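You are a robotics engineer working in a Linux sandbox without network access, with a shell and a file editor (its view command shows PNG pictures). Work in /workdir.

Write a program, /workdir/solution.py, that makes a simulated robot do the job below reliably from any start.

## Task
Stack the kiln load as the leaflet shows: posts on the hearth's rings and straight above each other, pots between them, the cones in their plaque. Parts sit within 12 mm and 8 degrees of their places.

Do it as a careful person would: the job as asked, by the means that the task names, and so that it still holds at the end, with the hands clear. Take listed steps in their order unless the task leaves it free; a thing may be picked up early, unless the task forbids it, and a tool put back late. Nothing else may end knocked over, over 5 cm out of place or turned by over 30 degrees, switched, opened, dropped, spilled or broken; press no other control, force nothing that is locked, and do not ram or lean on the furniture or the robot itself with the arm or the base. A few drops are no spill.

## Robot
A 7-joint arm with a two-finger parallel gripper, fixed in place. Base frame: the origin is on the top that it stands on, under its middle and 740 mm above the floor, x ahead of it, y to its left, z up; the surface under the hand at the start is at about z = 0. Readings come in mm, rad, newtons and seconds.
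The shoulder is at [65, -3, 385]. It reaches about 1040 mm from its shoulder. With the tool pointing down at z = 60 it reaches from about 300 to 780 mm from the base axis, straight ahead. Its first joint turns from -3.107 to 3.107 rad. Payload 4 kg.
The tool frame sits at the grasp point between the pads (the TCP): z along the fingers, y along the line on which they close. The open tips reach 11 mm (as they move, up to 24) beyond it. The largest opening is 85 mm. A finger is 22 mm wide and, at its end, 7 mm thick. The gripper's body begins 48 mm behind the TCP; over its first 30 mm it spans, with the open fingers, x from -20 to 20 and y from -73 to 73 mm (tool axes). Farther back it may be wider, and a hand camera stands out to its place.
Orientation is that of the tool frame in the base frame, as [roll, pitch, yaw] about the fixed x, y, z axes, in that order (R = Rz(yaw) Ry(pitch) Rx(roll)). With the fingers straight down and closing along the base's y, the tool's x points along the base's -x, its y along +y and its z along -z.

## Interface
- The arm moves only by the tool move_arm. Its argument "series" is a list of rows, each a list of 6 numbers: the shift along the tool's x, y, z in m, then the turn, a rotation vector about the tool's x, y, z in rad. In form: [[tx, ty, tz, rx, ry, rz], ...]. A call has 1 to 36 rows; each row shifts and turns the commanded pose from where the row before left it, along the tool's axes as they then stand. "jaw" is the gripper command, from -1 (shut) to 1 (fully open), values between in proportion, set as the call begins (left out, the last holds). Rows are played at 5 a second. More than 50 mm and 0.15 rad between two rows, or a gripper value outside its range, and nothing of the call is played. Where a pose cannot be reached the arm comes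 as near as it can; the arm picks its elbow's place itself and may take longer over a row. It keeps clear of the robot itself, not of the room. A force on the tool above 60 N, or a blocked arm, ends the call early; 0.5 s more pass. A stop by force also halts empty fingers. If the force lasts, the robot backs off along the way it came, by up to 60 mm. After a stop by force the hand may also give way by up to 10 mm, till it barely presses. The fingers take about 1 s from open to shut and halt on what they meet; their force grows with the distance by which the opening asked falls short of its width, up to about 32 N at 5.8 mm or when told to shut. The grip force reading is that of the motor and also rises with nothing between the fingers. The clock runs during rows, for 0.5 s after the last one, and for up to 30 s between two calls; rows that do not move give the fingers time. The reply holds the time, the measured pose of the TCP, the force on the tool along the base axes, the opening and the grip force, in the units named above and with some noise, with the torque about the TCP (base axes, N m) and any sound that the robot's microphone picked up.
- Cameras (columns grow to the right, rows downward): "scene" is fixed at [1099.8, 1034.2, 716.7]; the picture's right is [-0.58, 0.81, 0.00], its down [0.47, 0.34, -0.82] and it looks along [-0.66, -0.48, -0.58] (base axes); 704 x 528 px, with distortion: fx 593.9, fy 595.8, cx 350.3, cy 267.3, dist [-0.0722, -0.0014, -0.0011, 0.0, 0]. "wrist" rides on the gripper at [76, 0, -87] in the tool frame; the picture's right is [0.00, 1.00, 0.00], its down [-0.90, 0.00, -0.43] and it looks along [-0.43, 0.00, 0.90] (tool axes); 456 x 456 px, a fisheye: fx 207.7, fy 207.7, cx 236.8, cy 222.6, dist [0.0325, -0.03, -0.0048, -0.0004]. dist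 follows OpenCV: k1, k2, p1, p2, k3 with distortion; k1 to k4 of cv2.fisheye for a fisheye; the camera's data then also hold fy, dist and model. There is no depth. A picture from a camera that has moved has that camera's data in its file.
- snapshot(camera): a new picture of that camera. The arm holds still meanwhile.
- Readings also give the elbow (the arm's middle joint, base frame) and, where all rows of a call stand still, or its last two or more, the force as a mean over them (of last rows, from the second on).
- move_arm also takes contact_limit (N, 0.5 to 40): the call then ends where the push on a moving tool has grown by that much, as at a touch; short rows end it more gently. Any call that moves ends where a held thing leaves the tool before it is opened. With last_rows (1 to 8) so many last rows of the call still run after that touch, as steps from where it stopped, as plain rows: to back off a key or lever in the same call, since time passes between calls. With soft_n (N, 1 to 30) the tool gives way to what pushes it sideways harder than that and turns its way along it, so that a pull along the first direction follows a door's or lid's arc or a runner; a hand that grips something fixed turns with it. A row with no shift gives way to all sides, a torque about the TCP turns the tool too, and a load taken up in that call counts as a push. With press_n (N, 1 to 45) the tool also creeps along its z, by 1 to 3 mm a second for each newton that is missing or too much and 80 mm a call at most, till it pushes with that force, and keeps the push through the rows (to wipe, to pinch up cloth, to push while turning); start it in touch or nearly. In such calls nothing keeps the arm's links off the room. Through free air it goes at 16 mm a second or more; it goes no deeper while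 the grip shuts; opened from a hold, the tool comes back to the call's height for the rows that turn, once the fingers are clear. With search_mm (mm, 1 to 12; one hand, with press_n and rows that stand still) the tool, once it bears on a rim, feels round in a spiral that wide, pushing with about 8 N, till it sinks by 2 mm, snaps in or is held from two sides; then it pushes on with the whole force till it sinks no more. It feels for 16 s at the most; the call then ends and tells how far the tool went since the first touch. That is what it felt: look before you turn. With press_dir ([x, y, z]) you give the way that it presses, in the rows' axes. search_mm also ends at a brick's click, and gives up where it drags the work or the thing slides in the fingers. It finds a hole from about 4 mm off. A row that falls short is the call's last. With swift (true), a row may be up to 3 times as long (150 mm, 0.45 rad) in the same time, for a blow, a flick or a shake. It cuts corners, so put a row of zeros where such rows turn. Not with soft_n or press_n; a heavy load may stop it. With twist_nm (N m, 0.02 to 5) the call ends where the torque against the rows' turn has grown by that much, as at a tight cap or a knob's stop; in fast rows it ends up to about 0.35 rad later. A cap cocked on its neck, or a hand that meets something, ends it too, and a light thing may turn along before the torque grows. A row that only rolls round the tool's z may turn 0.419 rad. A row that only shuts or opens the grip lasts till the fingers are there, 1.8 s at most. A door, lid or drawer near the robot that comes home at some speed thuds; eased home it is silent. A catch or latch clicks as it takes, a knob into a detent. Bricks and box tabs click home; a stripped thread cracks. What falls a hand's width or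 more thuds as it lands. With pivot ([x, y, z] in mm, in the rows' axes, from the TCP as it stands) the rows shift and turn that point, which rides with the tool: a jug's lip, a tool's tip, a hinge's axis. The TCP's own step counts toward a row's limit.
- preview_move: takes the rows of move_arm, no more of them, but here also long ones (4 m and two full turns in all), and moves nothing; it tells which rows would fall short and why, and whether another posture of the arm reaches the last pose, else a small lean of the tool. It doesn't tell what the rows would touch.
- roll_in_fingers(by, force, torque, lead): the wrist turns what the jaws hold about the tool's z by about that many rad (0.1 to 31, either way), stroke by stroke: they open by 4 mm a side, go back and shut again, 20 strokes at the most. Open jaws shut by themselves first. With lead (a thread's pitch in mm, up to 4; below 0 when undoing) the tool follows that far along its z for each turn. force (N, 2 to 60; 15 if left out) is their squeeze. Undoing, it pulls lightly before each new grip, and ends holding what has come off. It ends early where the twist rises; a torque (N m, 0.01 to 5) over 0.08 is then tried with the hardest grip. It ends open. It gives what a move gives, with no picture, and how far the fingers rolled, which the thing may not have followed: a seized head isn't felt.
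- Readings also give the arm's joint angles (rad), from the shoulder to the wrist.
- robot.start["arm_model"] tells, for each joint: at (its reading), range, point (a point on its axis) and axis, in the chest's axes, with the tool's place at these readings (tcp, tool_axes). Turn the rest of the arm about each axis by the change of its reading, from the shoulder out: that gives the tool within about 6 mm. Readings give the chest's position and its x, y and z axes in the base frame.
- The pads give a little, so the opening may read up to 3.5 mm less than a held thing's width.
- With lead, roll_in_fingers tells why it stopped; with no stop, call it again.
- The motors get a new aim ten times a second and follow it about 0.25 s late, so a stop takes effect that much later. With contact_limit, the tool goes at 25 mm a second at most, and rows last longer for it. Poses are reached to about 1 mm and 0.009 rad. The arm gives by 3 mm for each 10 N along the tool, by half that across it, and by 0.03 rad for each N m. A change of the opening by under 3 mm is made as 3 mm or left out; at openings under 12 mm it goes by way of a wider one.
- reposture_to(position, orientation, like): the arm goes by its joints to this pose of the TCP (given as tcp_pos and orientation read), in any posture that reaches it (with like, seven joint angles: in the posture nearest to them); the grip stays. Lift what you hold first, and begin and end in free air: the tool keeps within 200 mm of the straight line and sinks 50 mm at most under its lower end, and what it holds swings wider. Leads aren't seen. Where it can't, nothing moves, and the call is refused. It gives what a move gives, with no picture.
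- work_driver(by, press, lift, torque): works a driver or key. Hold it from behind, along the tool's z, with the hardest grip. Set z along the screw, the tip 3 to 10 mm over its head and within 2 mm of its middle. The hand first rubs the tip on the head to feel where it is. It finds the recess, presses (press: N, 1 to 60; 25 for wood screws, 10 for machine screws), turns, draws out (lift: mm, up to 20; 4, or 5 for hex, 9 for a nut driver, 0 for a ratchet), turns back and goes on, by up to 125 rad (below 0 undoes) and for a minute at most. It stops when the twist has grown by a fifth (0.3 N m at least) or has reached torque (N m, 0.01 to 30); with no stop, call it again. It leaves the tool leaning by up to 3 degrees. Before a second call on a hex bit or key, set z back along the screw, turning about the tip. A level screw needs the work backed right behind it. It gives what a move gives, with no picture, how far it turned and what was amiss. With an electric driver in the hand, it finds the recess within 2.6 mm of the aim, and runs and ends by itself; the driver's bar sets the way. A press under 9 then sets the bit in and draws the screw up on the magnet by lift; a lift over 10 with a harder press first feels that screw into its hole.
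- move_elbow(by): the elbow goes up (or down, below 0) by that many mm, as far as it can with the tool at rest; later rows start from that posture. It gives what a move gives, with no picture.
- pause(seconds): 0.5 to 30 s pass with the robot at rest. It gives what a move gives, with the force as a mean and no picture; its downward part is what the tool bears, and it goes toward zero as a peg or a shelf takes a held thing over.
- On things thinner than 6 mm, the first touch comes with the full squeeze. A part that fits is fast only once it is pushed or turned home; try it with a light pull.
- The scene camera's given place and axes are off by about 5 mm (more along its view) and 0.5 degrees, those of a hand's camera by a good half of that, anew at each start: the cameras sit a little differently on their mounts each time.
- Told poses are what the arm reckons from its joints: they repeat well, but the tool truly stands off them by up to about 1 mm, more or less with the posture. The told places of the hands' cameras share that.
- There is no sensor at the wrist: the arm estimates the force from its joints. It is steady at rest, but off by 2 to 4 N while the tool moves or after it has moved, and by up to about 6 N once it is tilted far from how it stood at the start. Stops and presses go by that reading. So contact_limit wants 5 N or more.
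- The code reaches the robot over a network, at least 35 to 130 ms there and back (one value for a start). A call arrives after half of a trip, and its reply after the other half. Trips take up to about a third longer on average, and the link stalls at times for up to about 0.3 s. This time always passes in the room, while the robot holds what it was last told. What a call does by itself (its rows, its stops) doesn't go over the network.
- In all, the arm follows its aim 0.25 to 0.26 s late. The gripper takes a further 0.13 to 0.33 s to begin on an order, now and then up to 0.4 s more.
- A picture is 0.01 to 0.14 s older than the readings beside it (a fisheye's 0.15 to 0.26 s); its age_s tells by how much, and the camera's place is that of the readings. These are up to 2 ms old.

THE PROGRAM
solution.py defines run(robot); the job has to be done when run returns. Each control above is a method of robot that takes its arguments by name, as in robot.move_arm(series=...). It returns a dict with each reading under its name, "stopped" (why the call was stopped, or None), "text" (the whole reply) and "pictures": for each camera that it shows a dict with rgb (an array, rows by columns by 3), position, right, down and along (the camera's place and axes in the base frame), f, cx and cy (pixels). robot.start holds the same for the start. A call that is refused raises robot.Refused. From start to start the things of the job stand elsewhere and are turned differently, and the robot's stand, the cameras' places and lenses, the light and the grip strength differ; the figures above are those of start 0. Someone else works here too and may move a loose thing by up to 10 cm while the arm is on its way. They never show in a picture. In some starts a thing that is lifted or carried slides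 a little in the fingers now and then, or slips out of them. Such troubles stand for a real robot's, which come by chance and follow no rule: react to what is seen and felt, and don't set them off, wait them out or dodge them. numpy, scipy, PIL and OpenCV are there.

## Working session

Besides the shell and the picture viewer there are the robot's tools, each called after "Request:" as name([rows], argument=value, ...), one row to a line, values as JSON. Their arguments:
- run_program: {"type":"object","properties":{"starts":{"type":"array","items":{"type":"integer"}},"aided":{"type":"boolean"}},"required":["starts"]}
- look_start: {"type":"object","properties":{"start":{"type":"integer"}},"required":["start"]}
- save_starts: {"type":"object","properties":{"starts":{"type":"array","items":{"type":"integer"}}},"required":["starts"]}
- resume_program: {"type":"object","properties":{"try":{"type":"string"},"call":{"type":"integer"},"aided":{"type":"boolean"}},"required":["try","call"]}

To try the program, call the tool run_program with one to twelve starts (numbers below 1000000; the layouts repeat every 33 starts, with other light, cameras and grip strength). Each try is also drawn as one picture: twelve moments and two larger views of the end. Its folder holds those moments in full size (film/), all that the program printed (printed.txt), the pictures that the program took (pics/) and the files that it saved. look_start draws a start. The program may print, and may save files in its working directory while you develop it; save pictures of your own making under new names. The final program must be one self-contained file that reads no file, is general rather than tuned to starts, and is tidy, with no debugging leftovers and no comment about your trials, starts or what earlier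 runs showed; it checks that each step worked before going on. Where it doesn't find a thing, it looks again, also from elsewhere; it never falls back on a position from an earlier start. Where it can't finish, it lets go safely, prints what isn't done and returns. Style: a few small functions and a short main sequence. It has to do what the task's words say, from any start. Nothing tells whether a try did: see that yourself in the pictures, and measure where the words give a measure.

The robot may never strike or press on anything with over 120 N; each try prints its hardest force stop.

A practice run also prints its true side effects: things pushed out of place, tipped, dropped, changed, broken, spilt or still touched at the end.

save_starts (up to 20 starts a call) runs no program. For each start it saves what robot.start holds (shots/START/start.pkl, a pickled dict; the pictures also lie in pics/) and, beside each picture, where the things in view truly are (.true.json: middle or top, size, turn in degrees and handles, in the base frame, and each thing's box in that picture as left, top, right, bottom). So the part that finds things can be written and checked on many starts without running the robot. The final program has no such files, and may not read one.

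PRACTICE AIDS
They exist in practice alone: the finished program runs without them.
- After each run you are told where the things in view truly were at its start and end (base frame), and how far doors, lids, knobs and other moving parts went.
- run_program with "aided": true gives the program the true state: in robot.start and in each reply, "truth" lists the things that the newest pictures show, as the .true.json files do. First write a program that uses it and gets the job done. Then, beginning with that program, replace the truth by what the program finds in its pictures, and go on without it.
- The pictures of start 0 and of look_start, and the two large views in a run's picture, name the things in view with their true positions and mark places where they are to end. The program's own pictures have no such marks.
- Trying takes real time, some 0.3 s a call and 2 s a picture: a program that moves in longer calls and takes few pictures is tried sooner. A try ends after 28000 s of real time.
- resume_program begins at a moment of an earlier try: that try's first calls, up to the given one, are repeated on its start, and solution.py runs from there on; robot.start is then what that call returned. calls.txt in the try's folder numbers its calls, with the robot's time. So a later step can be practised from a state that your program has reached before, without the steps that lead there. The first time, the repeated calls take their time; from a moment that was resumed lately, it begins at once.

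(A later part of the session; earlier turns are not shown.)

```bash
cd /workdir; cat src/f_job.py
```

```text
# ---------------------------------------------------------------- keeping track

OVERHEAD = (0, -20, 90, 0)      # the hand's x, y, heading and tilt, from the hearth
LOOKOUTS = [[(-230, 0, 100, 0), (-60, 150, 10, 0), OVERHEAD, (210, 10, 45, 15)],
            [(-300, 100, 60, 0), (-150, -40, 150, 0), (60, 120, 45, 15), (260, -80, 0, 15)]]
CLEAR_FIT = 0.7                 # a fit that is good enough to show that a part has shifted
CAMERA_FREEDOM = np.array([3, 3, 3, 0.006, 0.006, 0.006])


def fills(thing, place):
    """Whether the thing sits well at the place."""
    offset, repeat = inv(place.pose) @ thing.pose, thing.kind.repeat
    twist = np.radians((bearing(offset[:3, 0]) + repeat / 2) % repeat - repeat / 2) if repeat else 0
    return thing.kind is place.kind and thing.upright and max(norm(offset[:3, 3]), abs(twist) * thing.kind.radius) < 6


def refit(thing, views, trust=0.0):
    """Brings a thing's pose up to date if the fit is better than trust. False if the views show it not to be about there."""
    kind, views = thing.kind, [view for view in views if unit(view.pose[:3, 3] - thing.middle)[2] > 0.35]
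    if match(thing, views)[2] < 0.5:
        return True
    free = freedom(kind) if thing.upright else freedom(kind, rise=2, tilt=0.1)
    guesses = [thing.pose @ turn("z", yaw) for yaw in ((0, -20, 20) if kind in CONES else (0,))]
    seen = best_fit(kind, guesses, views, free)
    if quality(seen, views) < CLEAR_FIT:
        beside = best_fit(kind, [step @ pose for step in ring_of_shifts(9) for pose in guesses], views, free)
        seen = beside if quality(beside, views) > max(quality(seen, views) + 0.15, 0.6) else seen
    say('   refit', thing.kind.name, (seen.pose - thing.pose)[:3, 3], round(np.degrees(norm(rotvec(inv(thing.pose) @ seen.pose))), 1), np.array(match(seen, views)), seen.pose[:3, 3])  # DEV
    least = 0.3 if kind in CONES else 0.45
    if quality(seen, views) > max(least, trust):
        thing.pose = seen.pose
    return quality(seen, views) > least


class Bench:
    """The robot at its work, with what it knows of the things round it."""

    def __init__(self, robot):
        self.robot, self.arm, self.camera = robot, Arm(robot), Camera()
        self.fixtures, self.things, self.load = [TABLE, *ROBOT_STAND], [], []
        self.hearth = self.board = self.blocks = None

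    def scenery(self, without=None):
        return self.fixtures + [thing for thing in self.things if thing is not without]

    def undone(self):
        return [place for place in self.load if not any(fills(thing, place) for thing in self.things)]

    def loose(self):
        return [thing for thing in self.things if not any(fills(thing, place) for place in self.load)]

    def look(self):
        picture = self.robot.snapshot(camera="wrist")["pictures"]["wrist"]
        say('   picture', self.robot.count, 't', self.arm.reading['clock'])  # DEV
        return View(picture, self.camera, self.arm.measured, self.arm.width)

    def travel(self, goal, opening=0, carried=None):
        """Goes over everything to above the goal, with the carried thing or with room to open the fingers."""
        arm = self.arm
        balls = (load_balls(arm.width, carried.kind, inv(carried.pose) @ arm.pose) if carried
                 else load_balls(max(arm.width, opening)))
        way = route(arm, arm.joints[4], arm.pose, goal, balls, self.scenery(carried))
        if way is None:
            raise Trouble("no free way")
        raised, (first, *postures) = way
        if apart(raised, arm.pose) > 1:
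            arm.go(raised)
        for posture in [first] * int(np.abs(first - arm.joints).max() > 0.4) + postures:
            arm.swing(posture)

    def survey(self, lookouts):
        views = []
        for x, y, heading, tilt in lookouts:
            with suppress(Trouble):
                self.travel(self.hearth.pose @ shift(x, y, 260) @ aim(heading, tilt), opening=85)
                self.arm.go(self.arm.pose, opening=85)
                views.append(self.look())
        return views

    def locate_hearth(self, scene, view):
        """By the scene camera's picture; else by a new one, or by the wrist camera from one side to the other."""
        hearth = find_hearth([scene]) or find_hearth([View(self.robot.snapshot(camera="scene")["pictures"]["scene"], Camera())])
        views = [view]
        for heading in () if hearth else (75, 45, 15):
            self.travel(turn("z", heading) @ shift(500, 0, 380) @ aim(0))
            self.arm.go(self.arm.pose)
            views.append(self.look())
        self.hearth = hearth or find_hearth(views)
        if self.hearth is None:
            raise Trouble("the hearth was not found")

    def get_bearings(self):
        """Finds the hearth and the leaflet, learns how the wrist camera sits, and finds the parts."""
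        scene = View(self.robot.start["pictures"]["scene"], Camera())
        views = [View(self.robot.start["pictures"]["wrist"], self.camera, self.arm.measured, self.arm.width)]
        self.arm.get_ready()
        self.locate_hearth(scene, views[0])
        self.fixtures.append(fixture(box(800, 250, 265), self.hearth.pose @ shift(0, -350, -BOARD)))    # for the leaflet
        views += self.survey(LOOKOUTS[0])
        adjust([self.hearth], views, freedom(HEARTH), camera_freedom=CAMERA_FREEDOM, reaches=(12, 10, 8, 6, 4, 3, 2, 2))
        self.furnish(views, scene)
        self.take_stock(views)
        adjust([self.hearth, *(thing for thing in self.things if thing.upright)], views, freedom(HEARTH),
               camera_freedom=CAMERA_FREEDOM, reaches=(3, 2, 2, 1.5, 1.5))
        self.furnish(views, scene)
        say('hearth', self.hearth.pose[:3, 3], bearing(self.hearth.pose[:3, 0]), 'camera', self.camera.offset[:3, 3], rotvec(self.camera.offset) * 1000, self.camera.cast)  # DEV
        self.account_for_all(views)

    def furnish(self, views, scene):
        """Sets out what goes with the hearth, and takes the light's colour from the board."""
        self.board, *self.blocks = ware_board(self.hearth.pose)
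        self.fixtures = [TABLE, *ROBOT_STAND, self.hearth, self.board, *self.blocks, find_leaflet(views + [scene], self.hearth)]
        self.load = kiln_load(self.hearth.pose)
        points = apply(self.board.pose, list(product(range(-420, 421, 20), range(-150, 151, 20), [BOARD])))
        tints = [sample(view.tints, view.project(points))[view.shows(view.project(points))] for view in views]
        self.camera.cast = np.median(np.vstack(tints), axis=0) - BOARD_TINT

    def showing(self, thing, views):
        """The views in which nothing stands before the thing."""
        top = apply(thing.pose, (0, 0, 0.8 * thing.kind.height))
        return [view for view in views if not any(other.distance(np.linspace(top, view.pose[:3, 3], 60)).min() < 3
                                                  for other in self.scenery(thing))]

    def top_of(self, base):
        """The base, or the highest shelf over it."""
        shelves = [thing for thing in self.things if thing.kind is SHELF and base.under(thing.middle)]
        return max([base, *shelves], key=lambda thing: thing.top)

    def floors(self, kind):
        """What a loose part of the kind may be on. Posts and sockets count as a small floor for the part due there."""
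        raised = self.blocks if kind is SHELF else [self.top_of(base) for base in (self.hearth, *self.blocks)]
        due = [place for place in self.undone()[:1] if place.kind is kind and kind in (SHELF, *CONES)]
        return [self.board, *raised, *(fixture(box(50, 50, 1), place.pose @ shift(z=-1)) for place in due)]

    def take_stock(self, views):
        """Checks the parts that are built in, and finds the others anew."""
        loose = self.loose()
        self.things = [thing for thing in self.things
                       if thing not in loose and refit(thing, self.showing(thing, views), CLEAR_FIT)]
        for kind in PARTS:
            missing = kind.count - sum(thing.kind is kind for thing in self.things)
            for thing in find_parts(kind, missing, views, self.floors(kind), self.scenery()) if missing else []:
                say('   found', kind.name, thing.middle, round(lean(thing.pose)), round(quality(thing, views), 2))  # DEV
                self.things.append(thing)

    def account_for_all(self, views=None):
        """Takes stock, and again from elsewhere if a part is missing."""
        views = views or self.survey(LOOKOUTS[0])
        self.take_stock(views)
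        if len(self.things) < len(self.load):
            self.take_stock(views + self.survey(LOOKOUTS[1]))

    def check(self, view):
        """Makes sure that the parts nearby which the view shows are still where they were."""
        for thing in self.things:
            if norm(thing.middle - view.pose[:3, 3]) < 300 and self.showing(thing, [view]):
                if match(thing, [view])[2] > 0.8 and quality(thing, [view]) < 0.25 and not refit(thing, [view], CLEAR_FIT):
                    raise Trouble(f"a {thing.kind.name} has moved")


# ---------------------------------------------------------------- choosing what to do

def spots_aside(bench, thing):
    """Free places for a part: upright on the board or on a block; for a fallen one also lying, its top toward the robot."""
    kind, points = thing.kind, apply(bench.board.pose, list(product(range(-400, 401, 40), range(-120, 121, 40), [BOARD + 20])))
    room = np.min([other.distance(points) for other in bench.scenery(thing) if other.top > BOARD + 1], axis=0)
    costs = norm(points - thing.middle, axis=1) + 2 * np.maximum(norm(points, axis=1) - 650, 0) - 4 * np.minimum(room, 80)
    on_board = []
    for _ in range(5):
        best = points[np.argmin(costs + 1000 * (room < kind.radius + 20))]
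        on_board.append(shift(*best[:2], BOARD))
        costs[norm(points - best, axis=1) < 110] = np.inf
    on_blocks = [block.pose @ turn("z", yaw) @ shift(0, 15, bench.top_of(block).top - BOARD)
                 for block, yaw in product(bench.blocks, range(0, 360, 90))
                 if all(other.kind is SHELF or not block.under(other.middle) for other in bench.things)]
    lying = [tipped(kind, spot[:3, 3], bearing(spot[:3, 3]) - 90, lean(thing.pose), bench.board) for spot in on_board]
    return [Thing(kind, pose) for pose in on_board + on_blocks + lying * int(thing.fallen)]


def choose_move(bench, skip):
    """The leaflet's next step if it can be done; else a part is stood up or put aside to make way for it."""
    place, loose = bench.undone()[0], bench.loose()
    if place.kind in CONES:
        sockets = apply(next(thing for thing in bench.things if thing.kind is PLAQUE).pose, SOCKETS)[:, :2]
        place.pose[:2, 3] = min(sockets, key=lambda socket: norm(socket - place.pose[:2, 3]))
    strays = [thing for thing in loose if bench.hearth.under(thing.middle)]
    wanted = strays or [thing for thing in loose if thing.kind is place.kind]
    if place.kind is SHELF:
        wanted = sorted(wanted, key=lambda shelf: norm(shelf.middle))[-1:]
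    ready = [thing for thing in wanted if thing.kind is place.kind and not thing.fallen]
    say('STEP', place.kind.name, place.pose[:3, 3], len(strays), len(wanted), len(ready))  # DEV
    move = plan_move(bench.arm, ready, place, bench.scenery(), skip)
    neighbours = [other for thing in wanted for other in (bench.things if strays else loose)
                  if other.distance(thing.corners).min() < 50 and other.top > thing.corners[:, 2].min() + 5]
    aside = (plan_move(bench.arm, [thing], spot, bench.scenery(), skip) for thing in dict.fromkeys(wanted + neighbours)
             if thing.kind is not SHELF for spot in spots_aside(bench, thing))
    move = move or next(filter(None, aside), None)
    if move is None:
        raise Trouble(f"no {place.kind.name} was found that can be brought to its place")
    return move


# ---------------------------------------------------------------- the job

def take_aim(bench, move, poses):
    """Looks at the part from the poses and shifts the grasp to suit. False if the hand has no room there."""
    thing, expected, views = move.thing, move.thing.pose, []
    for pose in poses:
        bench.arm.go(pose, step=20, opening=move.hold.opening)
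        views.append(bench.look())
    if not refit(thing, views):
        raise Trouble(f"the {thing.kind.name} is not where it was")
    bench.check(views[-1])
    move.grasp = thing.pose @ inv(expected) @ move.grasp
    ways = np.array([move.grasp, *way_out(move.grasp)])
    return gaps(ways, hand_balls(move.hold.opening), bench.scenery(thing)).min() > 0


def pick_up(bench, move):
    """Closes in on the part, grips it and lifts it off. False if the move has to be planned anew."""
    arm, thing, hold, hover = bench.arm, move.thing, move.hold, way_out(move.grasp)[-1]
    bench.travel(hover, opening=hold.opening)
    lookouts = [hover] if thing.upright else [shift(z=18) @ hover @ shift(y=side) for side in (-35, 35)]
    if not take_aim(bench, move, lookouts):
        return False
    arm.go(way_out(move.grasp)[-1])
    if not take_aim(bench, move, way_out(move.grasp)[:1]):
        return False
    arm.go(way_out(move.grasp)[0], move.grasp, step=5, contact_limit=10)
    arm.go(opening=0)
    say('   grip', arm.width, arm.reading['grip_force'], arm.reading['ft_force'], (inv(move.grasp) @ arm.measured)[:3, 3])  # DEV
    if thing.kind is not SHELF and abs(arm.width - hold.width) > 4:
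        arm.go(opening=hold.opening)
        raise Trouble(f"the fingers missed the {thing.kind.name}")
    arm.go(*lift_off(thing, move.grasp), step=15)
    thing.pose = arm.pose @ inv(hold.carrying)
    say('   lifted', arm.width, arm.reading['mean force'])  # DEV
    DROP(bench, move, 'lifted')  # DEV
    return True


def lower(arm, kind, release):
    """Lowers the held part till it stands. A cone that meets its socket's rim is tried a little to the side."""
    arm.go(shift(z=ABOVE) @ release)
    for offset in [np.eye(4)] + (ring_of_shifts(1.3) + ring_of_shifts(2.6)) * (kind in CONES):
        goal = offset @ release
        if arm.pose[2, 3] < release[2, 3] + 10:
            arm.go(shift(z=2) @ arm.pose, shift(z=arm.pose[2, 3] + 2 - goal[2, 3]) @ goal)
        touched = arm.feel_down(shift(z=-6 if kind is SHELF else -12) @ goal)
        height = (arm.measured - release)[2, 3]
        say('   touch', (arm.measured - release)[:3, 3], arm.reading['ft_force'], touched, arm.width)  # DEV
        if kind is SHELF and arm.holding and height < 6:
            return arm.go(release)
        if touched and arm.holding and (height < 3 or kind not in CONES):
            return None
    raise Trouble(f"the {kind.name} did not come to stand")


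def check_grip(arm, move):
    if abs(arm.width - move.hold.width) > 4:
        raise Trouble(f"the {move.thing.kind.name} is not held as it should be")


def set_down(bench, move):
    """Carries the part to its place, lets go once it stands there, and looks at it."""
    arm, thing = bench.arm, move.thing
    check_grip(arm, move)
    bench.travel(shift(z=ABOVE) @ move.release, carried=thing)
    DROP(bench, move, 'carried')  # DEV
    check_grip(arm, move)
    lower(arm, thing.kind, move.release)
    arm.go(opening=move.hold.release)
    thing.pose = move.goal
    near, hover = way_out(arm.pose)
    arm.go(near, near, hover, step=20)
    for view in bench.survey([OVERHEAD]) if thing.kind is SHELF else [bench.look()]:
        if not refit(thing, [view], CLEAR_FIT * (thing.kind in CONES)):
            raise Trouble(f"the {thing.kind.name} is not where it was put")
        bench.check(view)


def let_go(bench, move):
    """Puts back what the fingers still hold, and backs off."""
    arm = bench.arm
    if arm.holding:
        move.thing.pose = arm.pose @ inv(move.hold.carrying)
        with suppress(Trouble):
            bench.travel(lift_off(move.thing, move.grasp)[-1], carried=move.thing)
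    if arm.holding:
        arm.feel_down(shift(z=-arm.pose[2, 3]) @ arm.pose)
        arm.play([], opening=move.hold.opening)
    arm.play(through([arm.pose, *way_out(arm.pose)], 20))


def build(bench):
    """Does move after move; after trouble it takes stock, and gives up if that keeps happening."""
    troubles = 0
    for _ in range(2 * len(bench.load)):
        move = None
        try:
            move = choose_move(bench, skip=5 * max(troubles - 1, 0))
            say('   from', move.thing.kind.name, move.thing.pose[:3, 3], 'to', move.goal[:3, 3], 'tilt', round(180 - lean(move.grasp)), round(180 - lean(move.release)), 'width', move.hold.width)  # DEV
            if pick_up(bench, move):
                set_down(bench, move)
                troubles = 0
            if not bench.undone():
                bench.take_stock(bench.survey(LOOKOUTS[0][1::-1]))
        except Trouble as trouble:
            troubles += 1
            print(f"Looking again: {trouble}.")
            say('TROUBLE', trouble, bench.robot.count)  # DEV
            if move:
                let_go(bench, move)
            bench.account_for_all()
        if troubles > 4 or not bench.undone():
            return


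def run(robot):
    robot = Recorder(robot); np.set_printoptions(precision=2, suppress=True, linewidth=200)  # DEV
    bench = Bench(robot)
    try:
        bench.get_bearings()
        build(bench)
    except Trouble as trouble:
        print(f"Not begun: {trouble}.")
    else:
        missing = ", ".join(place.kind.name for place in bench.undone())
        print(f"Not in place: {missing}." if missing else "The kiln load is stacked.")
```

```bash
cd /workdir; cat src/c_see.py; cat src/rec.py; cat dev.py
```

```text
# ---------------------------------------------------------------- seeing

def sample(image, pixels, border=cv2.BORDER_REPLICATE):
    grid = np.atleast_3d(pixels).astype(np.float32) if pixels.ndim == 3 else pixels[None].astype(np.float32)
    values = cv2.remap(image, grid, None, cv2.INTER_LINEAR, borderMode=border)
    return values if pixels.ndim == 3 else values[0]


def edge_directions(image, noise):
    """Cosine and sine of twice the direction across the edges, fading out where there is only noise."""
    gx, gy = (cv2.Sobel(image, cv2.CV_32F, *order, scale=1 / 8) for order in ((1, 0), (0, 1)))
    xx, xy, yy = (gx * gx).sum(2), (gx * gy).sum(2), (gy * gy).sum(2)
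    return np.dstack([xx - yy, 2 * xy]) / (xx + yy + noise ** 2)[..., None]


class Camera:
    """What is learnt about a camera: how it sits on its mount, and its colour cast."""

    def __init__(self):
        self.offset, self.cast = np.eye(4), np.zeros(2)


class View:
    """One picture, with the hand masked out."""

    def __init__(self, picture, camera, tool=None, opening=0.0):
        self.camera, self.fisheye, self.dist = camera, picture["model"] == "fisheye", picture["dist"]
        self.focal, self.centre = np.array([picture["f"], picture["fy"]]), np.array([picture["cx"], picture["cy"]])
        self.told = shift(*picture["position"])
        self.told[:3, :3] = np.transpose([picture["right"], picture["down"], picture["along"]])
        light = np.log(cv2.GaussianBlur(picture["rgb"].astype(np.float32), (0, 0), 0.7) + 8)
        self.tints = cv2.GaussianBlur(light[..., ::2] - light[..., 1:2], (0, 0), 0.5)
        self.image = np.dstack([light.mean(2), 2 * self.tints])
        self.edges = edge_directions(self.image, 0.025)
        rows, columns = np.indices(self.image.shape[:2])
        self.glare = np.float32(np.clip((np.median(picture["rgb"], axis=2) - 185) / 30, 0, 1))
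        self.blank = np.float32(cv2.erode(picture["rgb"].min(2), np.ones((5, 5))) > 246)
        self.clear = np.ones(rows.shape, np.float32)
        if self.fisheye:
            self.clear[np.hypot(columns - self.centre[0], rows - self.centre[1]) > len(rows) / 2 - 5] = 0
            balls = hand_balls(opening)
            centres = apply(tool, balls[balls[:, 2] > -95, :3])
            sizes = self.focal[0] * balls[balls[:, 2] > -95, 3] / norm(centres - self.pose[:3, 3], axis=1)
            for pixel, size in zip(self.project(centres), sizes):
                cv2.circle(self.clear, [int(v) for v in pixel], int(size + 6), 0, -1)

    @property
    def pose(self):
        return self.told @ self.camera.offset

    def project(self, points):
        local = apply(inv(self.pose), points)
        k, flat = self.dist, local[..., :2]
        if self.fisheye:
            angle = np.minimum(np.arctan2(norm(flat, axis=-1), local[..., 2]), 1.4)[..., None]
            return unit(flat) * angle * np.polyval([*k[::-1], 1], angle ** 2) * self.focal + self.centre
        flat = np.clip(flat / np.maximum(local[..., 2:], 1), -1, 1)
        square = (flat ** 2).sum(-1, keepdims=True)
        return flat * np.polyval([k[1], k[0], 1], square) * self.focal + self.centre

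    def shows(self, pixels):
        return sample(self.clear, pixels, cv2.BORDER_CONSTANT) > 0.99

    def likeness(self, kind, pixels):
        """How well the colour at these pixels suits the kind, from 0 to 1. Glare suits every kind a little."""
        miss = sample(self.tints, pixels) - self.camera.cast - kind.tint
        along = miss @ unit(np.array(kind.tint))
        spread = 0.08 + 0.4 * norm(kind.tint)
        off = (along / spread) ** 2 + ((miss ** 2).sum(-1) - along ** 2) / (0.45 * spread) ** 2
        return np.maximum(np.exp(-off / 2), 0.4 * sample(self.glare, pixels))


def outline(thing, view):
    """Points and tangents along a thing's silhouette, its top's edge and its marks, where the view shows them."""
    rings, eye = thing.kind.rings, apply(inv(thing.pose), view.pose[:3, 3])
    corners = rings.reshape(-1, 3)
    axes = np.linalg.svd([corners.mean(0) - eye])[2]
    rays = (corners - eye) @ axes.T
    hull = cv2.convexHull((rays[:, 1:] / rays[:, :1]).astype(np.float32) * 1000, returnPoints=False).ravel()
    keep = np.abs(hull // rings.shape[1] - np.roll(hull, 1) // rings.shape[1]) <= 1
    loops = [thing.kind.rim, *thing.kind.marks] if eye[2] > thing.kind.height else []
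    starts = np.vstack([corners[hull][keep], *loops])
    ways = np.vstack([corners[np.roll(hull, 1)][keep], *(np.roll(loop, 1, 0) for loop in loops)]) - starts
    pixels = view.project(apply(thing.pose, [starts, starts + ways]))
    ends = np.cumsum(norm(pixels[1] - pixels[0], axis=1) + 1e-6)
    count = int(np.clip(ends[-1] / 2, 8, 160))
    index, part = np.divmod(np.interp((np.arange(count) + 0.5) / count * ends[-1], [0, *ends], range(len(ends) + 1)), 1)
    index = index.astype(int)
    points = apply(thing.pose, starts[index] + ways[index] * part[:, None])
    pixels = view.project(points)
    normals = unit(view.project(points + unit(ways[index]) @ thing.pose[:3, :3].T) - pixels)[:, ::-1] * [1, -1]
    shown = view.shows(pixels) & (sample(view.blank, pixels) < 0.5)
    return points[shown], pixels[shown], normals[shown], shown.mean()


def edge_misses(thing, view, reach):
    """For each outline point: how many pixels the nearest edge is off, and how that changes with the point."""
    points, pixels, normals, _ = outline(thing, view)
    if len(points) < 4:
        return np.zeros((0, 3)), np.zeros((0, 3)), np.zeros(0)
    steps = np.arange(-reach - 0.75, reach + 0.8, 0.25)
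    profile = sample(view.image, pixels[:, None] + normals[:, None] * steps[:, None])
    slope = norm(profile[:, 6:] - profile[:, :-6], axis=2)
    left, mid, right = slope[:, :-2], slope[:, 1:-1], slope[:, 2:]
    peaks = np.sqrt(mid) * (mid >= left) * (mid >= right) * (mid > 0.03) * np.exp(-(steps[4:-4] / reach) ** 2)
    rows, best = np.arange(len(points)), peaks.argmax(1)
    a, b, c = left[rows, best], mid[rows, best], right[rows, best]
    misses = steps[4:-4][best] + 0.125 * (a - c) / np.minimum(a - 2 * b + c, -1e-9)
    slopes = ((view.project(points + np.eye(3)[:, None] * 0.1) - pixels) * normals).sum(2).T / 0.1
    found = peaks.max(1) > 0
    return points[found], slopes[found], misses[found]


def adjust(things, views, freedom, frame=None, camera_freedom=np.zeros(6), reaches=(6, 5, 4, 3, 2, 2, 1.5)):
    """Fits the things' outlines to the edges in the views.

    freedom tells how far each may shift (mm) and turn (rad) along the axes of the frame, by default
    the base's axes at its middle. With camera_freedom the camera's place on its mount is fitted too."""
    scales = np.r_[camera_freedom, np.tile(freedom, len(things))]
    total = np.zeros(len(scales))
    for reach in reaches:
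        frames = [shift(*thing.middle) if frame is None else frame for thing in things]
        matrix, vector = np.eye(len(scales)), -total
        for (i, thing), view in product(enumerate(things, 1), views):
            points, slopes, misses = edge_misses(thing, view, reach)
            rows = np.zeros((len(points), len(scales)))
            for column, about, sign in ((0, view.pose, -1), (6 * i, frames[i - 1], 1)):
                moments = np.cross(points - about[:3, 3], slopes)
                rows[:, column:column + 6] = sign * np.c_[slopes @ about[:3, :3], moments @ about[:3, :3]]
            weighted = (rows * scales).T / (1 + (3 * misses / reach) ** 2)
            matrix += weighted @ (rows * scales)
            vector += weighted @ misses
        step = np.linalg.solve(matrix, vector)
        total += step
        moves = [shift(*part[:3]) @ spin(part[3:]) for part in (step * scales).reshape(-1, 6)]
        views[0].camera.offset = views[0].camera.offset @ moves[0]
        for thing, about, move in zip(things, frames, moves[1:]):
            thing.pose = about @ move @ inv(about) @ thing.pose


def match(thing, views):
    """How well the views bear a thing out: by its edges, by its colour, and how much of it they show."""
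    sums = np.zeros(3)
    for view in views:
        _, pixels, normals, share = outline(thing, view)
        if share > 0.3:
            x, y = normals.T
            edges = (sample(view.edges, pixels) * np.c_[x * x - y * y, 2 * x * y]).sum(1)
            inner = view.project(thing.middle) * 0.4 + pixels * 0.6
            sums += share * np.array([edges.mean(), view.likeness(thing.kind, inner).mean(), 1])
    return (*sums[:2] / max(sums[2], 1e-6), sums[2])


def likely_places(kind, views, area, level, count):
    """Upright poses at which the views, seen from above, show the edge of the kind's top and its colour."""
    cell = 2.0 if kind.radius < 40 else 4.0
    low, high = np.array(area[0]), np.array(area[1])
    grid = low + np.dstack(np.meshgrid(*(np.arange(0, span, cell) for span in high - low)))
    yaws = np.arange(0, kind.repeat or 1, 400 / kind.radius)
    scores, weights = np.zeros((len(yaws), *grid.shape[:2])), 0.3
    for view in views:
        top, body = (view.project(np.dstack([grid, np.full(grid.shape[:2], level + part * kind.height)]))
                     for part in (1, 0.4))
        shown = view.shows(top).astype(np.float32)
        edges = edge_directions(sample(view.image, top), 0.025) * shown[..., None]
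        likeness, size = view.likeness(kind, body).astype(np.float32) * view.shows(body), 0.5 * kind.radius / cell
        blobs = cv2.GaussianBlur(likeness, (0, 0), min(size, 5)) - cv2.GaussianBlur(likeness, (0, 0), 2.2 * size)
        rims = [rim_scores(edges, apply(turn("z", yaw), kind.rim)[:, :2] / cell) for yaw in yaws]
        scores = scores + np.array([cv2.dilate(rim + blobs, np.ones((3, 3))) for rim in rims]) * shown
        weights = weights + shown
    best, poses = cv2.GaussianBlur((scores / weights).max(0), (0, 0), 1), []
    for _ in range(count):
        row, column = np.unravel_index(best.argmax(), best.shape)
        poses.append(shift(*grid[row, column], level) @ turn("z", yaws[scores[:, row, column].argmax()]))
        cv2.circle(best, (int(column), int(row)), int(max(kind.radius / 2, 20) / cell), -1, -1)
    return poses


def rim_scores(edges, polygon):
    """At each cell, how well the edge directions round it follow the polygon."""
    half = int(np.abs(polygon).max()) + 2
    template = np.zeros((2 * half + 1, 2 * half + 1, 2), np.float32)
    for a, b in zip(polygon, np.roll(polygon, 1, 0)):
        angle = 2 * np.radians(bearing(b - a) + 90)
        cv2.line(template, *(np.round([a, b]).astype(int) + half).tolist(), (np.cos(angle), np.sin(angle)))
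    template /= max(norm(template, axis=2).sum(), 30)
    return sum(cv2.filter2D(edges[..., i], -1, template[..., i], borderType=cv2.BORDER_CONSTANT) for i in (0, 1))


def freedom(kind, rise=0.0, tilt=0.0):
    """How far a standing thing may shift and turn in a fit."""
    return np.array([20, 20, rise, tilt, tilt, 0.4 if kind.repeat or tilt else 0])


def quality(thing, views):
    edges, colour, shown = match(thing, views)
    return edges * min(1.0, colour / 0.4) * min(1.0, shown / 0.5)


def best_fit(kind, poses, views, free, frame=None):
    things = [Thing(kind, pose) for pose in poses]
    for thing in things:
        adjust([thing], views, free, frame, reaches=(5, 5, 4, 3, 2, 1.5))
    return max(things, key=lambda thing: quality(thing, views))


def resting(kind, pose, floor):
    """The pose let down till the part bears on the floor, or on what that stands on."""
    points = apply(pose, np.linspace(kind.rings * [0, 0, 1], kind.rings, 5).reshape(-1, 3))
    return shift(z=(np.where(floor.under(points), floor.top, floor.pose[2, 3]) - points[:, 2]).max()) @ pose


def tipped(kind, middle, yaw, tilt, floor):
    return resting(kind, shift(*middle) @ turn("z", yaw) @ turn("x", tilt) @ shift(z=-kind.height / 2), floor)


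def standing(kind, pose, views, floor):
    """The best fit of a part that stands near the pose, or that leans there if the views bear that out better."""
    poses = [resting(kind, pose @ turn("z", yaw), floor) for yaw in range(0, 120 if kind in CONES else 1, 30)]
    thing = Thing(kind, resting(kind, best_fit(kind, poses, views, freedom(kind)).pose, floor))
    if not kind.leans or not 0.15 < quality(thing, views) < 0.85:
        return thing
    poses = [tipped(kind, thing.middle, yaw, kind.leans, floor) for yaw in range(0, 360, 30)]
    other = best_fit(kind, poses, views, freedom(kind, rise=3, tilt=0.2))
    return other if lean(other.pose) > 12 and quality(other, views) > quality(thing, views) + 0.06 else thing


def lying(kind, pose, views, floor):
    """The best fit of a part that lies about along the pose's y."""
    poses = [tipped(kind, pose[:3, 3], bearing(pose[:3, 0]) + yaw, kind.lies, floor) for yaw in (0, -15, 15, 180)]
    return best_fit(kind, poses, views, freedom(kind, rise=2, tilt=0.2))


def find_parts(kind, count, views, floors, known):
    """Up to count parts of a kind on or beside the floors, other than the things already known."""
    def is_new(thing, others):
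        return all(other.distance(thing.middle) > 3 for other in others)

    def best(things, least):
        chosen, merit = [], {thing: quality(thing, views) - 0.1 * thing.fallen for thing in things}
        for thing in sorted(things, key=merit.get, reverse=True):
            chosen += [thing] * bool(merit[thing] > least and is_new(thing, known + chosen))
        return chosen[:count]

    seen, least = [], 0.42 if kind in CONES else 0.52
    for (shape, fit), floor in product([(kind, standing)] + [(kind.fallen(), lying)] * bool(kind.lies), floors):
        if len(best(seen, least + 0.2)) == count:
            break
        margin, spare = (110, 6) if floor.top < BOARD + 1 else (kind.radius + 10, 2)
        area = floor.corners.min(0)[:2] - margin, floor.corners.max(0)[:2] + margin
        for pose in likely_places(shape, views, area, floor.top, count + spare):
            guess = Thing(shape, pose)
            if is_new(guess, known) and match(guess, views)[1] > 0.15 and len(best(seen, least + 0.2)) < count:
                seen.append(fit(kind, pose, views, floor))
                say('      guess', kind.name, fit.__name__, seen[-1].middle, round(lean(seen[-1].pose)), round(quality(seen[-1], views), 2)) if quality(seen[-1], views) > 0.35 else 0  # DEV
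    return best(seen, least)


def find_hearth(views):
    """The hearth, turned so that its board lies round it as the views show; or None."""
    places = likely_places(HEARTH, views, [(-300, -900), (1000, 900)], BOARD, 3)
    hearth = best_fit(HEARTH, [pose @ turn("z", yaw) for pose in places for yaw in (0, 60)], views, freedom(HEARTH))
    poses = [hearth.pose @ turn("z", yaw) for yaw in range(0, 360, 60)]
    boards = [ware_board(pose)[0] for pose in poses]
    for board in boards:
        adjust([board], views, freedom(HEARTH))
    edges = [match(board, views)[0] for board in boards]
    say('   board', np.array(edges), match(hearth, views)[0])  # DEV
    return Thing(HEARTH, poses[np.argmax(edges)]) if min(max(edges), match(hearth, views)[0]) > 0.35 else None


def find_leaflet(views, hearth):
    """The white sheet that leans behind the board, by its being bluer than the table round it."""
    rim = np.array([(x, 0, 0) for x in range(-200, 201, 20)] + [(x, 0, z) for x in (-210, 210) for z in range(10, 290, 14)])
    inward = np.array([(-np.sign(x), 0, 0) if z else (0, 0, 1) for x, _, z in rim]) * 10
    stands = np.array([hearth.pose @ turn("z", yaw) @ turn("x", 30) for yaw in range(-36, 37, 4)])
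    offsets = np.array([(x, y, -BOARD) for x in range(-450, 451, 15) for y in range(-330, -100, 10)])
    offsets = offsets @ hearth.pose[:3, :3].T
    scores = 0
    for view in views:
        inner, outer = (view.project((offsets[None, :, None] + np.array([apply(stand, points) for stand in stands])[:, None])
                                     .reshape(-1, len(rim), 3)) for points in (rim + inward, rim - inward))
        steps = (sample(view.image, inner) - sample(view.image, outer)) @ [0.5, -0.25, 0.5]
        scores = scores + (np.clip(steps, -0.25, 0.25) * view.shows(inner) * view.shows(outer)).sum(1)
    best = zip(*np.divmod(np.argsort(-scores)[:8], len(offsets)))
    return best_fit(LEAFLET, [shift(*offsets[j]) @ stands[i] for i, j in best], views, np.array([20, 20, 0, 0, 0, 0.2]))



# ---- development recorder
import pickle as _pk, time as _time
_LOG = open('log.txt', 'w')
def say(*a): print(*a, file=_LOG, flush=True)
class Recorder:
    def __init__(s, robot):
        s.robot, s.start, s.Refused, s.file = robot, robot.start, robot.Refused, open('calls.pkl', 'wb')
        s.count = -1
        s.keep('start', {}, robot.start)
    def keep(s, name, kw, r):
        s.count += 1
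        _pk.dump((name, kw, {**r, 'pictures': {c: {k: v for k, v in p.items() if k != 'rgb'} for c, p in r.get('pictures', {}).items()}}), s.file); s.file.flush()
    def __getattr__(s, name):
        def call(**kw):
            r = getattr(s.robot, name)(**kw); s.keep(name, kw, r); return r
        return call

KEYS = {0: 1099.8, 2: 771.2, 3: 475.3, 4: 651.5, 5: 905.9, 6: 828.0, 7: 463.7, 8: 329.6, 9: 666.7, 10: 394.0, 11: 486.2, 12: 559.9, 13: 440.2, 14: 93.0, 15: 823.4, 16: 322.5, 17: 475.7, 18: 747.1, 19: 708.4, 20: 108.9, 21: 422.6, 22: 267.7, 23: 779.5, 24: 408.5, 25: 1069.0, 26: 545.3, 27: 95.4, 28: 263.3, 29: 551.8, 30: 436.1, 31: -80.3, 32: 587.8, 34: 479.2}
SCHEDULE = {}
_seen = {}
def DROP(bench, move, when):
    n = {v: k for k, v in KEYS.items()}.get(round(float(bench.robot.start['pictures']['scene']['position'][0]), 1))
    key = move.thing.kind.name, when
    _seen[key] = _seen.get(key, 0) + 1
    how = SCHEDULE.get(n, {}).get((*key, _seen[key]))
    if not how: return
    arm = bench.arm; say('DROP', n, key, how)
    if 'off' in how: move.release = shift(*how['off']) @ move.release; return
    if 'down' in how: arm.go(shift(z=how['down']) @ move.release)
    arm.go(shift(*how.get('by', (0, 0, 0))) @ arm.pose)
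    arm.go(arm.pose @ turn('y', how.get('tilt', 0)), step=20)
    arm.go(opening=move.hold.opening); arm.go(shift(z=60) @ arm.pose); arm.go(opening=0)
_run = run
def run(robot):
    try: _run(robot)
    except Exception:
        import traceback; say(traceback.format_exc()); print('CRASH')
from kiln import *
import lib,json,pickle,time
from lib import save
np.set_printoptions(precision=2,suppress=True,linewidth=200)
ALL=[0]+list(range(2,33))+[34]
def tool_of(pic):
    t=shift(*pic['position']); t[:3,:3]=np.transpose([pic['right'],pic['down'],pic['along']])
    m=shift(76,0,-87); m[:3,:3]=np.transpose([[0,1,0],unit(np.array([-.9,0,-.43])),unit(np.array([-.43,0,.9]))])
    return t@inv(m)
def mkview(pic,cam=None,opening=85):
    v=View(pic,cam or Camera(),tool_of(pic),opening); v.rgb=pic['rgb']; return v
def pv(run,n,cam=None,opening=85): return mkview(lib.loadpic(f'runs/{run}/pics/{n:03d}_wrist.png'),cam,opening)
def draw(v,things,s=2,mask=True,gamma=1):
    im=cv2.resize(v.rgb,None,fx=s,fy=s,interpolation=cv2.INTER_CUBIC); im=(255*(im/255.)**gamma).astype(np.uint8)
    if mask:
        cs,_=cv2.findContours(cv2.resize((v.clear>.5).astype(np.uint8),None,fx=s,fy=s),cv2.RETR_LIST,cv2.CHAIN_APPROX_NONE); cv2.drawContours(im,cs,-1,(255,0,255))
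    for t in things:
        for p in outline(t,v)[1]: cv2.circle(im,[int(round(x)) for x in (p+.5)*s-.5],1 if s>1.5 else 0,(0,255,255),-1)
    return im
def crop(v,things,n=200,pad=1.3,gamma=1):
    px=v.project(apply(things[0].pose,things[0].kind.rings.reshape(-1,3))); m=(px.max(0)+px.min(0))/2; s=n/np.ptp(px,axis=0).max()/pad
    im=cv2.warpAffine(v.rgb,np.array([[s,0,n/2-s*m[0]],[0,s,n/2-s*m[1]]]),(n,n),flags=cv2.INTER_CUBIC); im=(255*(im/255.)**gamma).astype(np.uint8)
    for t in things:
        for p in outline(t,v)[1]: cv2.circle(im,[int(round(x)) for x in (p-m)*s+n/2],0 if n<250 else 1,(0,255,255),-1)
    return im
def sheet(name,ims,cols):
    H=max(i.shape[0] for i in ims);W=max(i.shape[1] for i in ims)
    ims=[cv2.copyMakeBorder(i,0,H-i.shape[0],0,W-i.shape[1],0) for i in ims]
    while len(ims)%cols: ims.append(ims[0]*0)
    save(name,np.vstack([np.hstack(ims[i:i+cols]) for i in range(0,len(ims),cols)]))
def text(im,t): cv2.putText(im,str(t),(3,13),0,.45,(0,0,0),3); cv2.putText(im,str(t),(3,13),0,.45,(255,255,0),1); return im
import glob,os
def calls(run):
    f=open(f'/workdir/runs/{run}/calls.pkl','rb'); out=[]; files=sorted(glob.glob(f'/workdir/runs/{run}/pics/*.png'),key=lambda p:int(os.path.basename(p).split('_')[0]))
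    while 1:
        try: out.append(pickle.load(f))
        except EOFError: break
    for name,kw,r in out:
        for c,p in r['pictures'].items():
            k=next(x for x in files if x.endswith(c+'.png')); files.remove(k); p['rgb']=cv2.imread(k)[:,:,::-1].copy(); p['file']=os.path.basename(k)
    return out
def rpose(r):
    p=shift(*r['tcp_pos']); p[:3,:3]=Rotation.from_euler('xyz',r['orientation']).as_matrix(); return p
def wviews(cs,cam):
    vs=[]
    for n,kw,r0 in cs:
        if 'tcp_pos' in r0: r=r0
        if 'wrist' in r0['pictures']:
            p=r0['pictures']['wrist']; v=View(p,cam,rpose(r),r['gripper_width']); v.rgb=p['rgb']; v.file=p['file']; v.reading=r; vs.append(v)
    return vs
NAMES={'tall kiln post':TALL,'short kiln post':SHORT,'sake cup':CUP,'sauce dish':DISH,'round kiln shelf':SHELF,'bud vase':VASE}
def true_things(s): return [(NAMES[t['name']],np.array(t['centre']),t['tilt']) for t in lib.truth(s)]
def setup(run,n=5):
    cs=calls(run); cam=Camera(); vs=wviews(cs,cam); v=mkview(cs[0][2]['pictures']['scene']); res=[]
    H=find_hearth(v); H.pose=max((H.pose@turn('z',k) for k in (0,120,240)),key=lambda p:p[:2,1]@(p[:2,3]-[60,0]))
    adjust([H],vs[:n],freedom(HEARTH),camera_freedom=np.array([3,3,3,.006,.006,.006]),reaches=(12,10,8,6,4,3,2,2))
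    g=apply(H.pose,[(x,y,0) for x in range(-420,421,20) for y in range(-100,200,20)])
    cam.cast=np.median(np.vstack([sample(v.tints,v.project(g))[v.shows(v.project(g))] for v in vs[:n]]),0)-BOARD_TINT
    return cs,vs,H,v
def wire(im,v,t,s,col=(0,255,255)):
    R=t.kind.rings; L=[np.r_[r,r[:1]] for r in R]+[R[:,i] for i in range(0,R.shape[1],max(1,R.shape[1]//4))]
    for l in L:
        P=np.vstack([np.linspace(a,b,12) for a,b in zip(l,l[1:])]); cv2.polylines(im,[((v.project(apply(t.pose,P))+.5)*s).astype(np.int32)],0,col)
    return im
class Replay:
    class Refused(Exception): pass
    def __init__(s,run): s.cs=calls(run); s.start=s.cs[0][2]; s.count=0
    def __getattr__(s,name):
        def call(**kw):
            s.count+=1
            while s.cs[s.count][0]!=name: s.count+=1
            return s.cs[s.count][2]
        return call
```

```bash
cd /workdir; cat tmp/startup.py; cat tmp/mock.py; cat tmp/stats.py; ls runs | tail -30; cat runs/022*1017*/log.txt | head -30; cat runs/022*1017*/calls.txt | head -20
```

```text
import sys,warnings; warnings.filterwarnings('ignore')
from dev import *
import kiln
class Fake:
    class Refused(Exception): pass
    count=0
    def __init__(s,start): s.start=start; s.r=dict(start); s.pose=rpose(start); s.t=0
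    def reply(s,q):
        s.r={**s.r,'tcp_pos':s.pose[:3,3],'orientation':Rotation.from_matrix(s.pose[:3,:3]).as_euler('xyz'),'joint angles':q,'stopped':None}; return s.r
    def move_arm(s,series,jaw=None,**k):
        for r in series: s.pose=s.pose@shift(*np.array(r[:3])*1000)@spin(r[3:])
        return s.reply(s.arm.postures(s.pose[None],s.r['joint angles'][4])[0])
    def reposture_to(s,position,orientation,like):
        s.t+=.8+np.abs(np.array(like)-s.r['joint angles']).max()/.35
        s.pose=rpose({'tcp_pos':position,'orientation':orientation}); return s.reply(like)
    def snapshot(s,camera): return s.start
class Done(Exception): pass
for n in sys.argv[1:]:
    f=Fake(lib.load(int(n))); b=Bench(f); f.arm=b.arm; sv=b.survey; res=[]
    kiln.say=lambda *a: res.append(np.round([max(a[1]),np.sort(a[1])[-2],a[2]],2)) if 'board' in a[0] else 0
    def survey(l): res.append(len(sv(l))); res.append(round(f.t)); res.append(len(sv(LOOKOUTS[1]))); raise Done
    b.survey=survey
    try: b.get_bearings()
    except Done: print(n,b.hearth.pose[:2,3].round(),round(bearing(b.hearth.pose[:3,0])),*res,flush=True)
    except Trouble as t: print(n,'TROUBLE',t,res)
import sys,warnings; warnings.filterwarnings('ignore')
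from dev import *
import kiln
LAY=pickle.load(open('tmp/layouts.pkl','rb'))
class Mock:
    def __init__(s,n): s.start=lib.load(n)
def world(n):
    d=LAY[n]; H=Thing(HEARTH,d['H']); things=[Thing(PARTS[i],p) for i,p in d['things'] if not(PARTS[i] is ORANGE and apply(inv(H.pose),p[:3,3])[1]<0)]
    if not any(t.kind is ORANGE for t in things): things.append(Thing(ORANGE,H.pose@shift(-275,140,0)))
    fx=[TABLE,*ROBOT_STAND,H,*ware_board(H.pose),Thing(LEAFLET,d['L'])]
    return H,things,fx
def goto(a,goal,balls,obs):
    r=route(a,a.joints[4],a.pose,goal,balls,obs); a.reading={**a.reading,'joint angles':a.postures(goal[None],r[1][-1,4])[0]}; a.pose=goal
    return a.forward(r[1])[0][:,2,3].round(),np.abs(np.diff(r[1],axis=0)).max(1).sum().round(1)
def line_to(a,goal): a.reading={**a.reading,'joint angles':a.postures(goal[None],a.joints[4])[0]}; a.pose=goal
def sim(n,verbose=False):
    H,things,fx=world(n); a=Arm(Mock(n)); done=[]; t0=time.time(); notes=[]
    rk=[]; kiln.say=lambda *x: rk.append(x[1]) if x[0]=='route' else 0
    cnt=[0]; old=kiln.rehearse
    def reh(*x): cnt[0]+=1; return old(*x)
    kiln.rehearse=reh
    goto(a,H.pose@shift(210,10,260)@aim(45,15),load_balls(85),fx+things)
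    for place in kiln_load(H.pose):
        cnt[0]=0; rk.clear(); t1=time.time()
        sp=[t for t in things if t.kind is place.kind and t not in done]
        if place.kind is SHELF: sp=[max(sp,key=lambda t:norm(t.pose[:2,3]))]
        m=plan_move(a,sp,place,fx+things)
        if m is None:
            notes.append(f'FAIL {place.kind.name}'); t=next(t for t in things if t.kind is place.kind and t not in done); t.pose=place.pose; done.append(t); continue
        others=[t for t in fx+things if t is not m.thing]; near,hover=way_out(m.grasp); rel=m.release
        r1=goto(a,hover,load_balls(max(a.width,m.hold.opening)),fx+things); line_to(a,m.grasp); q1=a.joints; line_to(a,lift_off(m.thing,m.grasp)[-1])
        r2=goto(a,shift(z=ABOVE)@rel,load_balls(m.hold.width,place.kind,m.hold.carrying),others); line_to(a,rel); q2=a.joints; line_to(a,way_out(rel)[-1])
        a.reading['gripper_width']=m.hold.release
        g1=gaps(np.array([m.grasp,near]),hand_balls(m.hold.opening),others).min(); g2=gaps(np.array([rel,way_out(rel)[0]]),hand_balls(m.hold.release),others).min()
        line=f"{place.kind.name} at {m.thing.pose[:2,3].round()} tilt {180-lean(m.grasp):.0f}/{180-lean(rel):.0f} az {(bearing(m.grasp[:3,2])+180-bearing(H.pose[:3,0]))%360:.0f}/{(bearing(rel[:3,2])+180-bearing(H.pose[:3,0]))%360:.0f} gap {g1:.0f}/{g2:.0f} tries {cnt[0]} r{rk[-2:]} {r2[0] if place.kind is SHELF else ''}"
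        if verbose: print(line,f'w {m.hold.width} {r1} {r2}',q1,q2,f'{time.time()-t1:.1f}s',flush=True)
        elif cnt[0]>1 or (min(g1,g2)<5 and place.kind not in CONES+[PLAQUE]) or place.kind is SHELF or 180-lean(rel)>40: notes.append(line)
        m.thing.pose=m.goal; done.append(m.thing)
    kiln.rehearse=old
    print(n,f'{time.time()-t0:.0f}s','; '.join(notes),flush=True)
if __name__=='__main__':
    for n in sys.argv[1:]: sim(int(n),len(sys.argv)==2)
import re,sys,glob,collections,numpy as np
np.set_printoptions(precision=2,suppress=True,linewidth=200)
Q=collections.defaultdict(list); T=collections.defaultdict(list); G=collections.defaultdict(list)
q=lambda m: m[0]*min(1,m[1]/.4)*min(1,m[2]/.5)
for f in sorted(sum((glob.glob(f'runs/{p}*/log.txt') for p in sys.argv[1:]),[])):
    phase=None; kind=None; n=0
    for l in open(f):
        a=[np.array(x.replace(',',' ').split(),float) for x in re.findall(r'\[([^\]]*)\]',l)] if l.startswith(('   refit','   in hand','   touch')) else 0
        if l.startswith('   from'): kind=l[8:l.index(' [')]; phase=iter(['hover','near']); cur=None
        if l.startswith('   picture') and phase and not last.startswith('   picture'): cur=next(phase,None)
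        if l.startswith('   refit '+str(kind)) and phase and cur:
            Q[kind,cur].append((q(a[1]),np.linalg.norm(a[0]),f[5:-8])); cur=None
        if l.startswith('   touch'): T[kind].append((a[0][2],f[5:-8])); phase=iter(['placed'])
        if l.startswith('   grip'): G[kind].append(float(l.split()[1]))
        if l.startswith(('TROUBLE','Traceback')): print(f[5:-8],l.strip()[:110]); phase=None
        last=l
for k in sorted(Q):
    s=sorted(Q[k]); d=sorted(Q[k],key=lambda x:-x[1]); print(*k,len(s),'q',np.array([x[0] for x in s[:2]]),s[0][2][9:],round(s[len(s)//2][0],2),'shift',np.array([x[1] for x in d[:3]]).round(1),d[0][2][9:],round(d[len(d)//2][1],1))
for k in sorted(T): s=sorted(T[k]); print(k,len(s),'touch',np.array([x[0] for x in s])[[0,len(s)//2,-3,-2,-1]],s[-1][1],'grip',np.percentile(G[k],[0,5,50,100]))
019_start121
019_start122
019_start123
019_start124
019_start125
019_start126
021_start1001
021_start102
021_start103
021_start112
021_start114
021_start125
021_start127
021_start128
021_start129
021_start130
021_start131
021_start133
022_start1005
022_start1008
022_start1012
022_start1017
022_start1019
022_start102
022_start112
022_start114
022_start115
022_start128
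022_start130
022_start131
   REFUSED hop [ 1.59  0.39 -0.17  1.43  0.07  1.33 -0.19]
1 2.2 s move_arm
2 3.3 s move_arm
```

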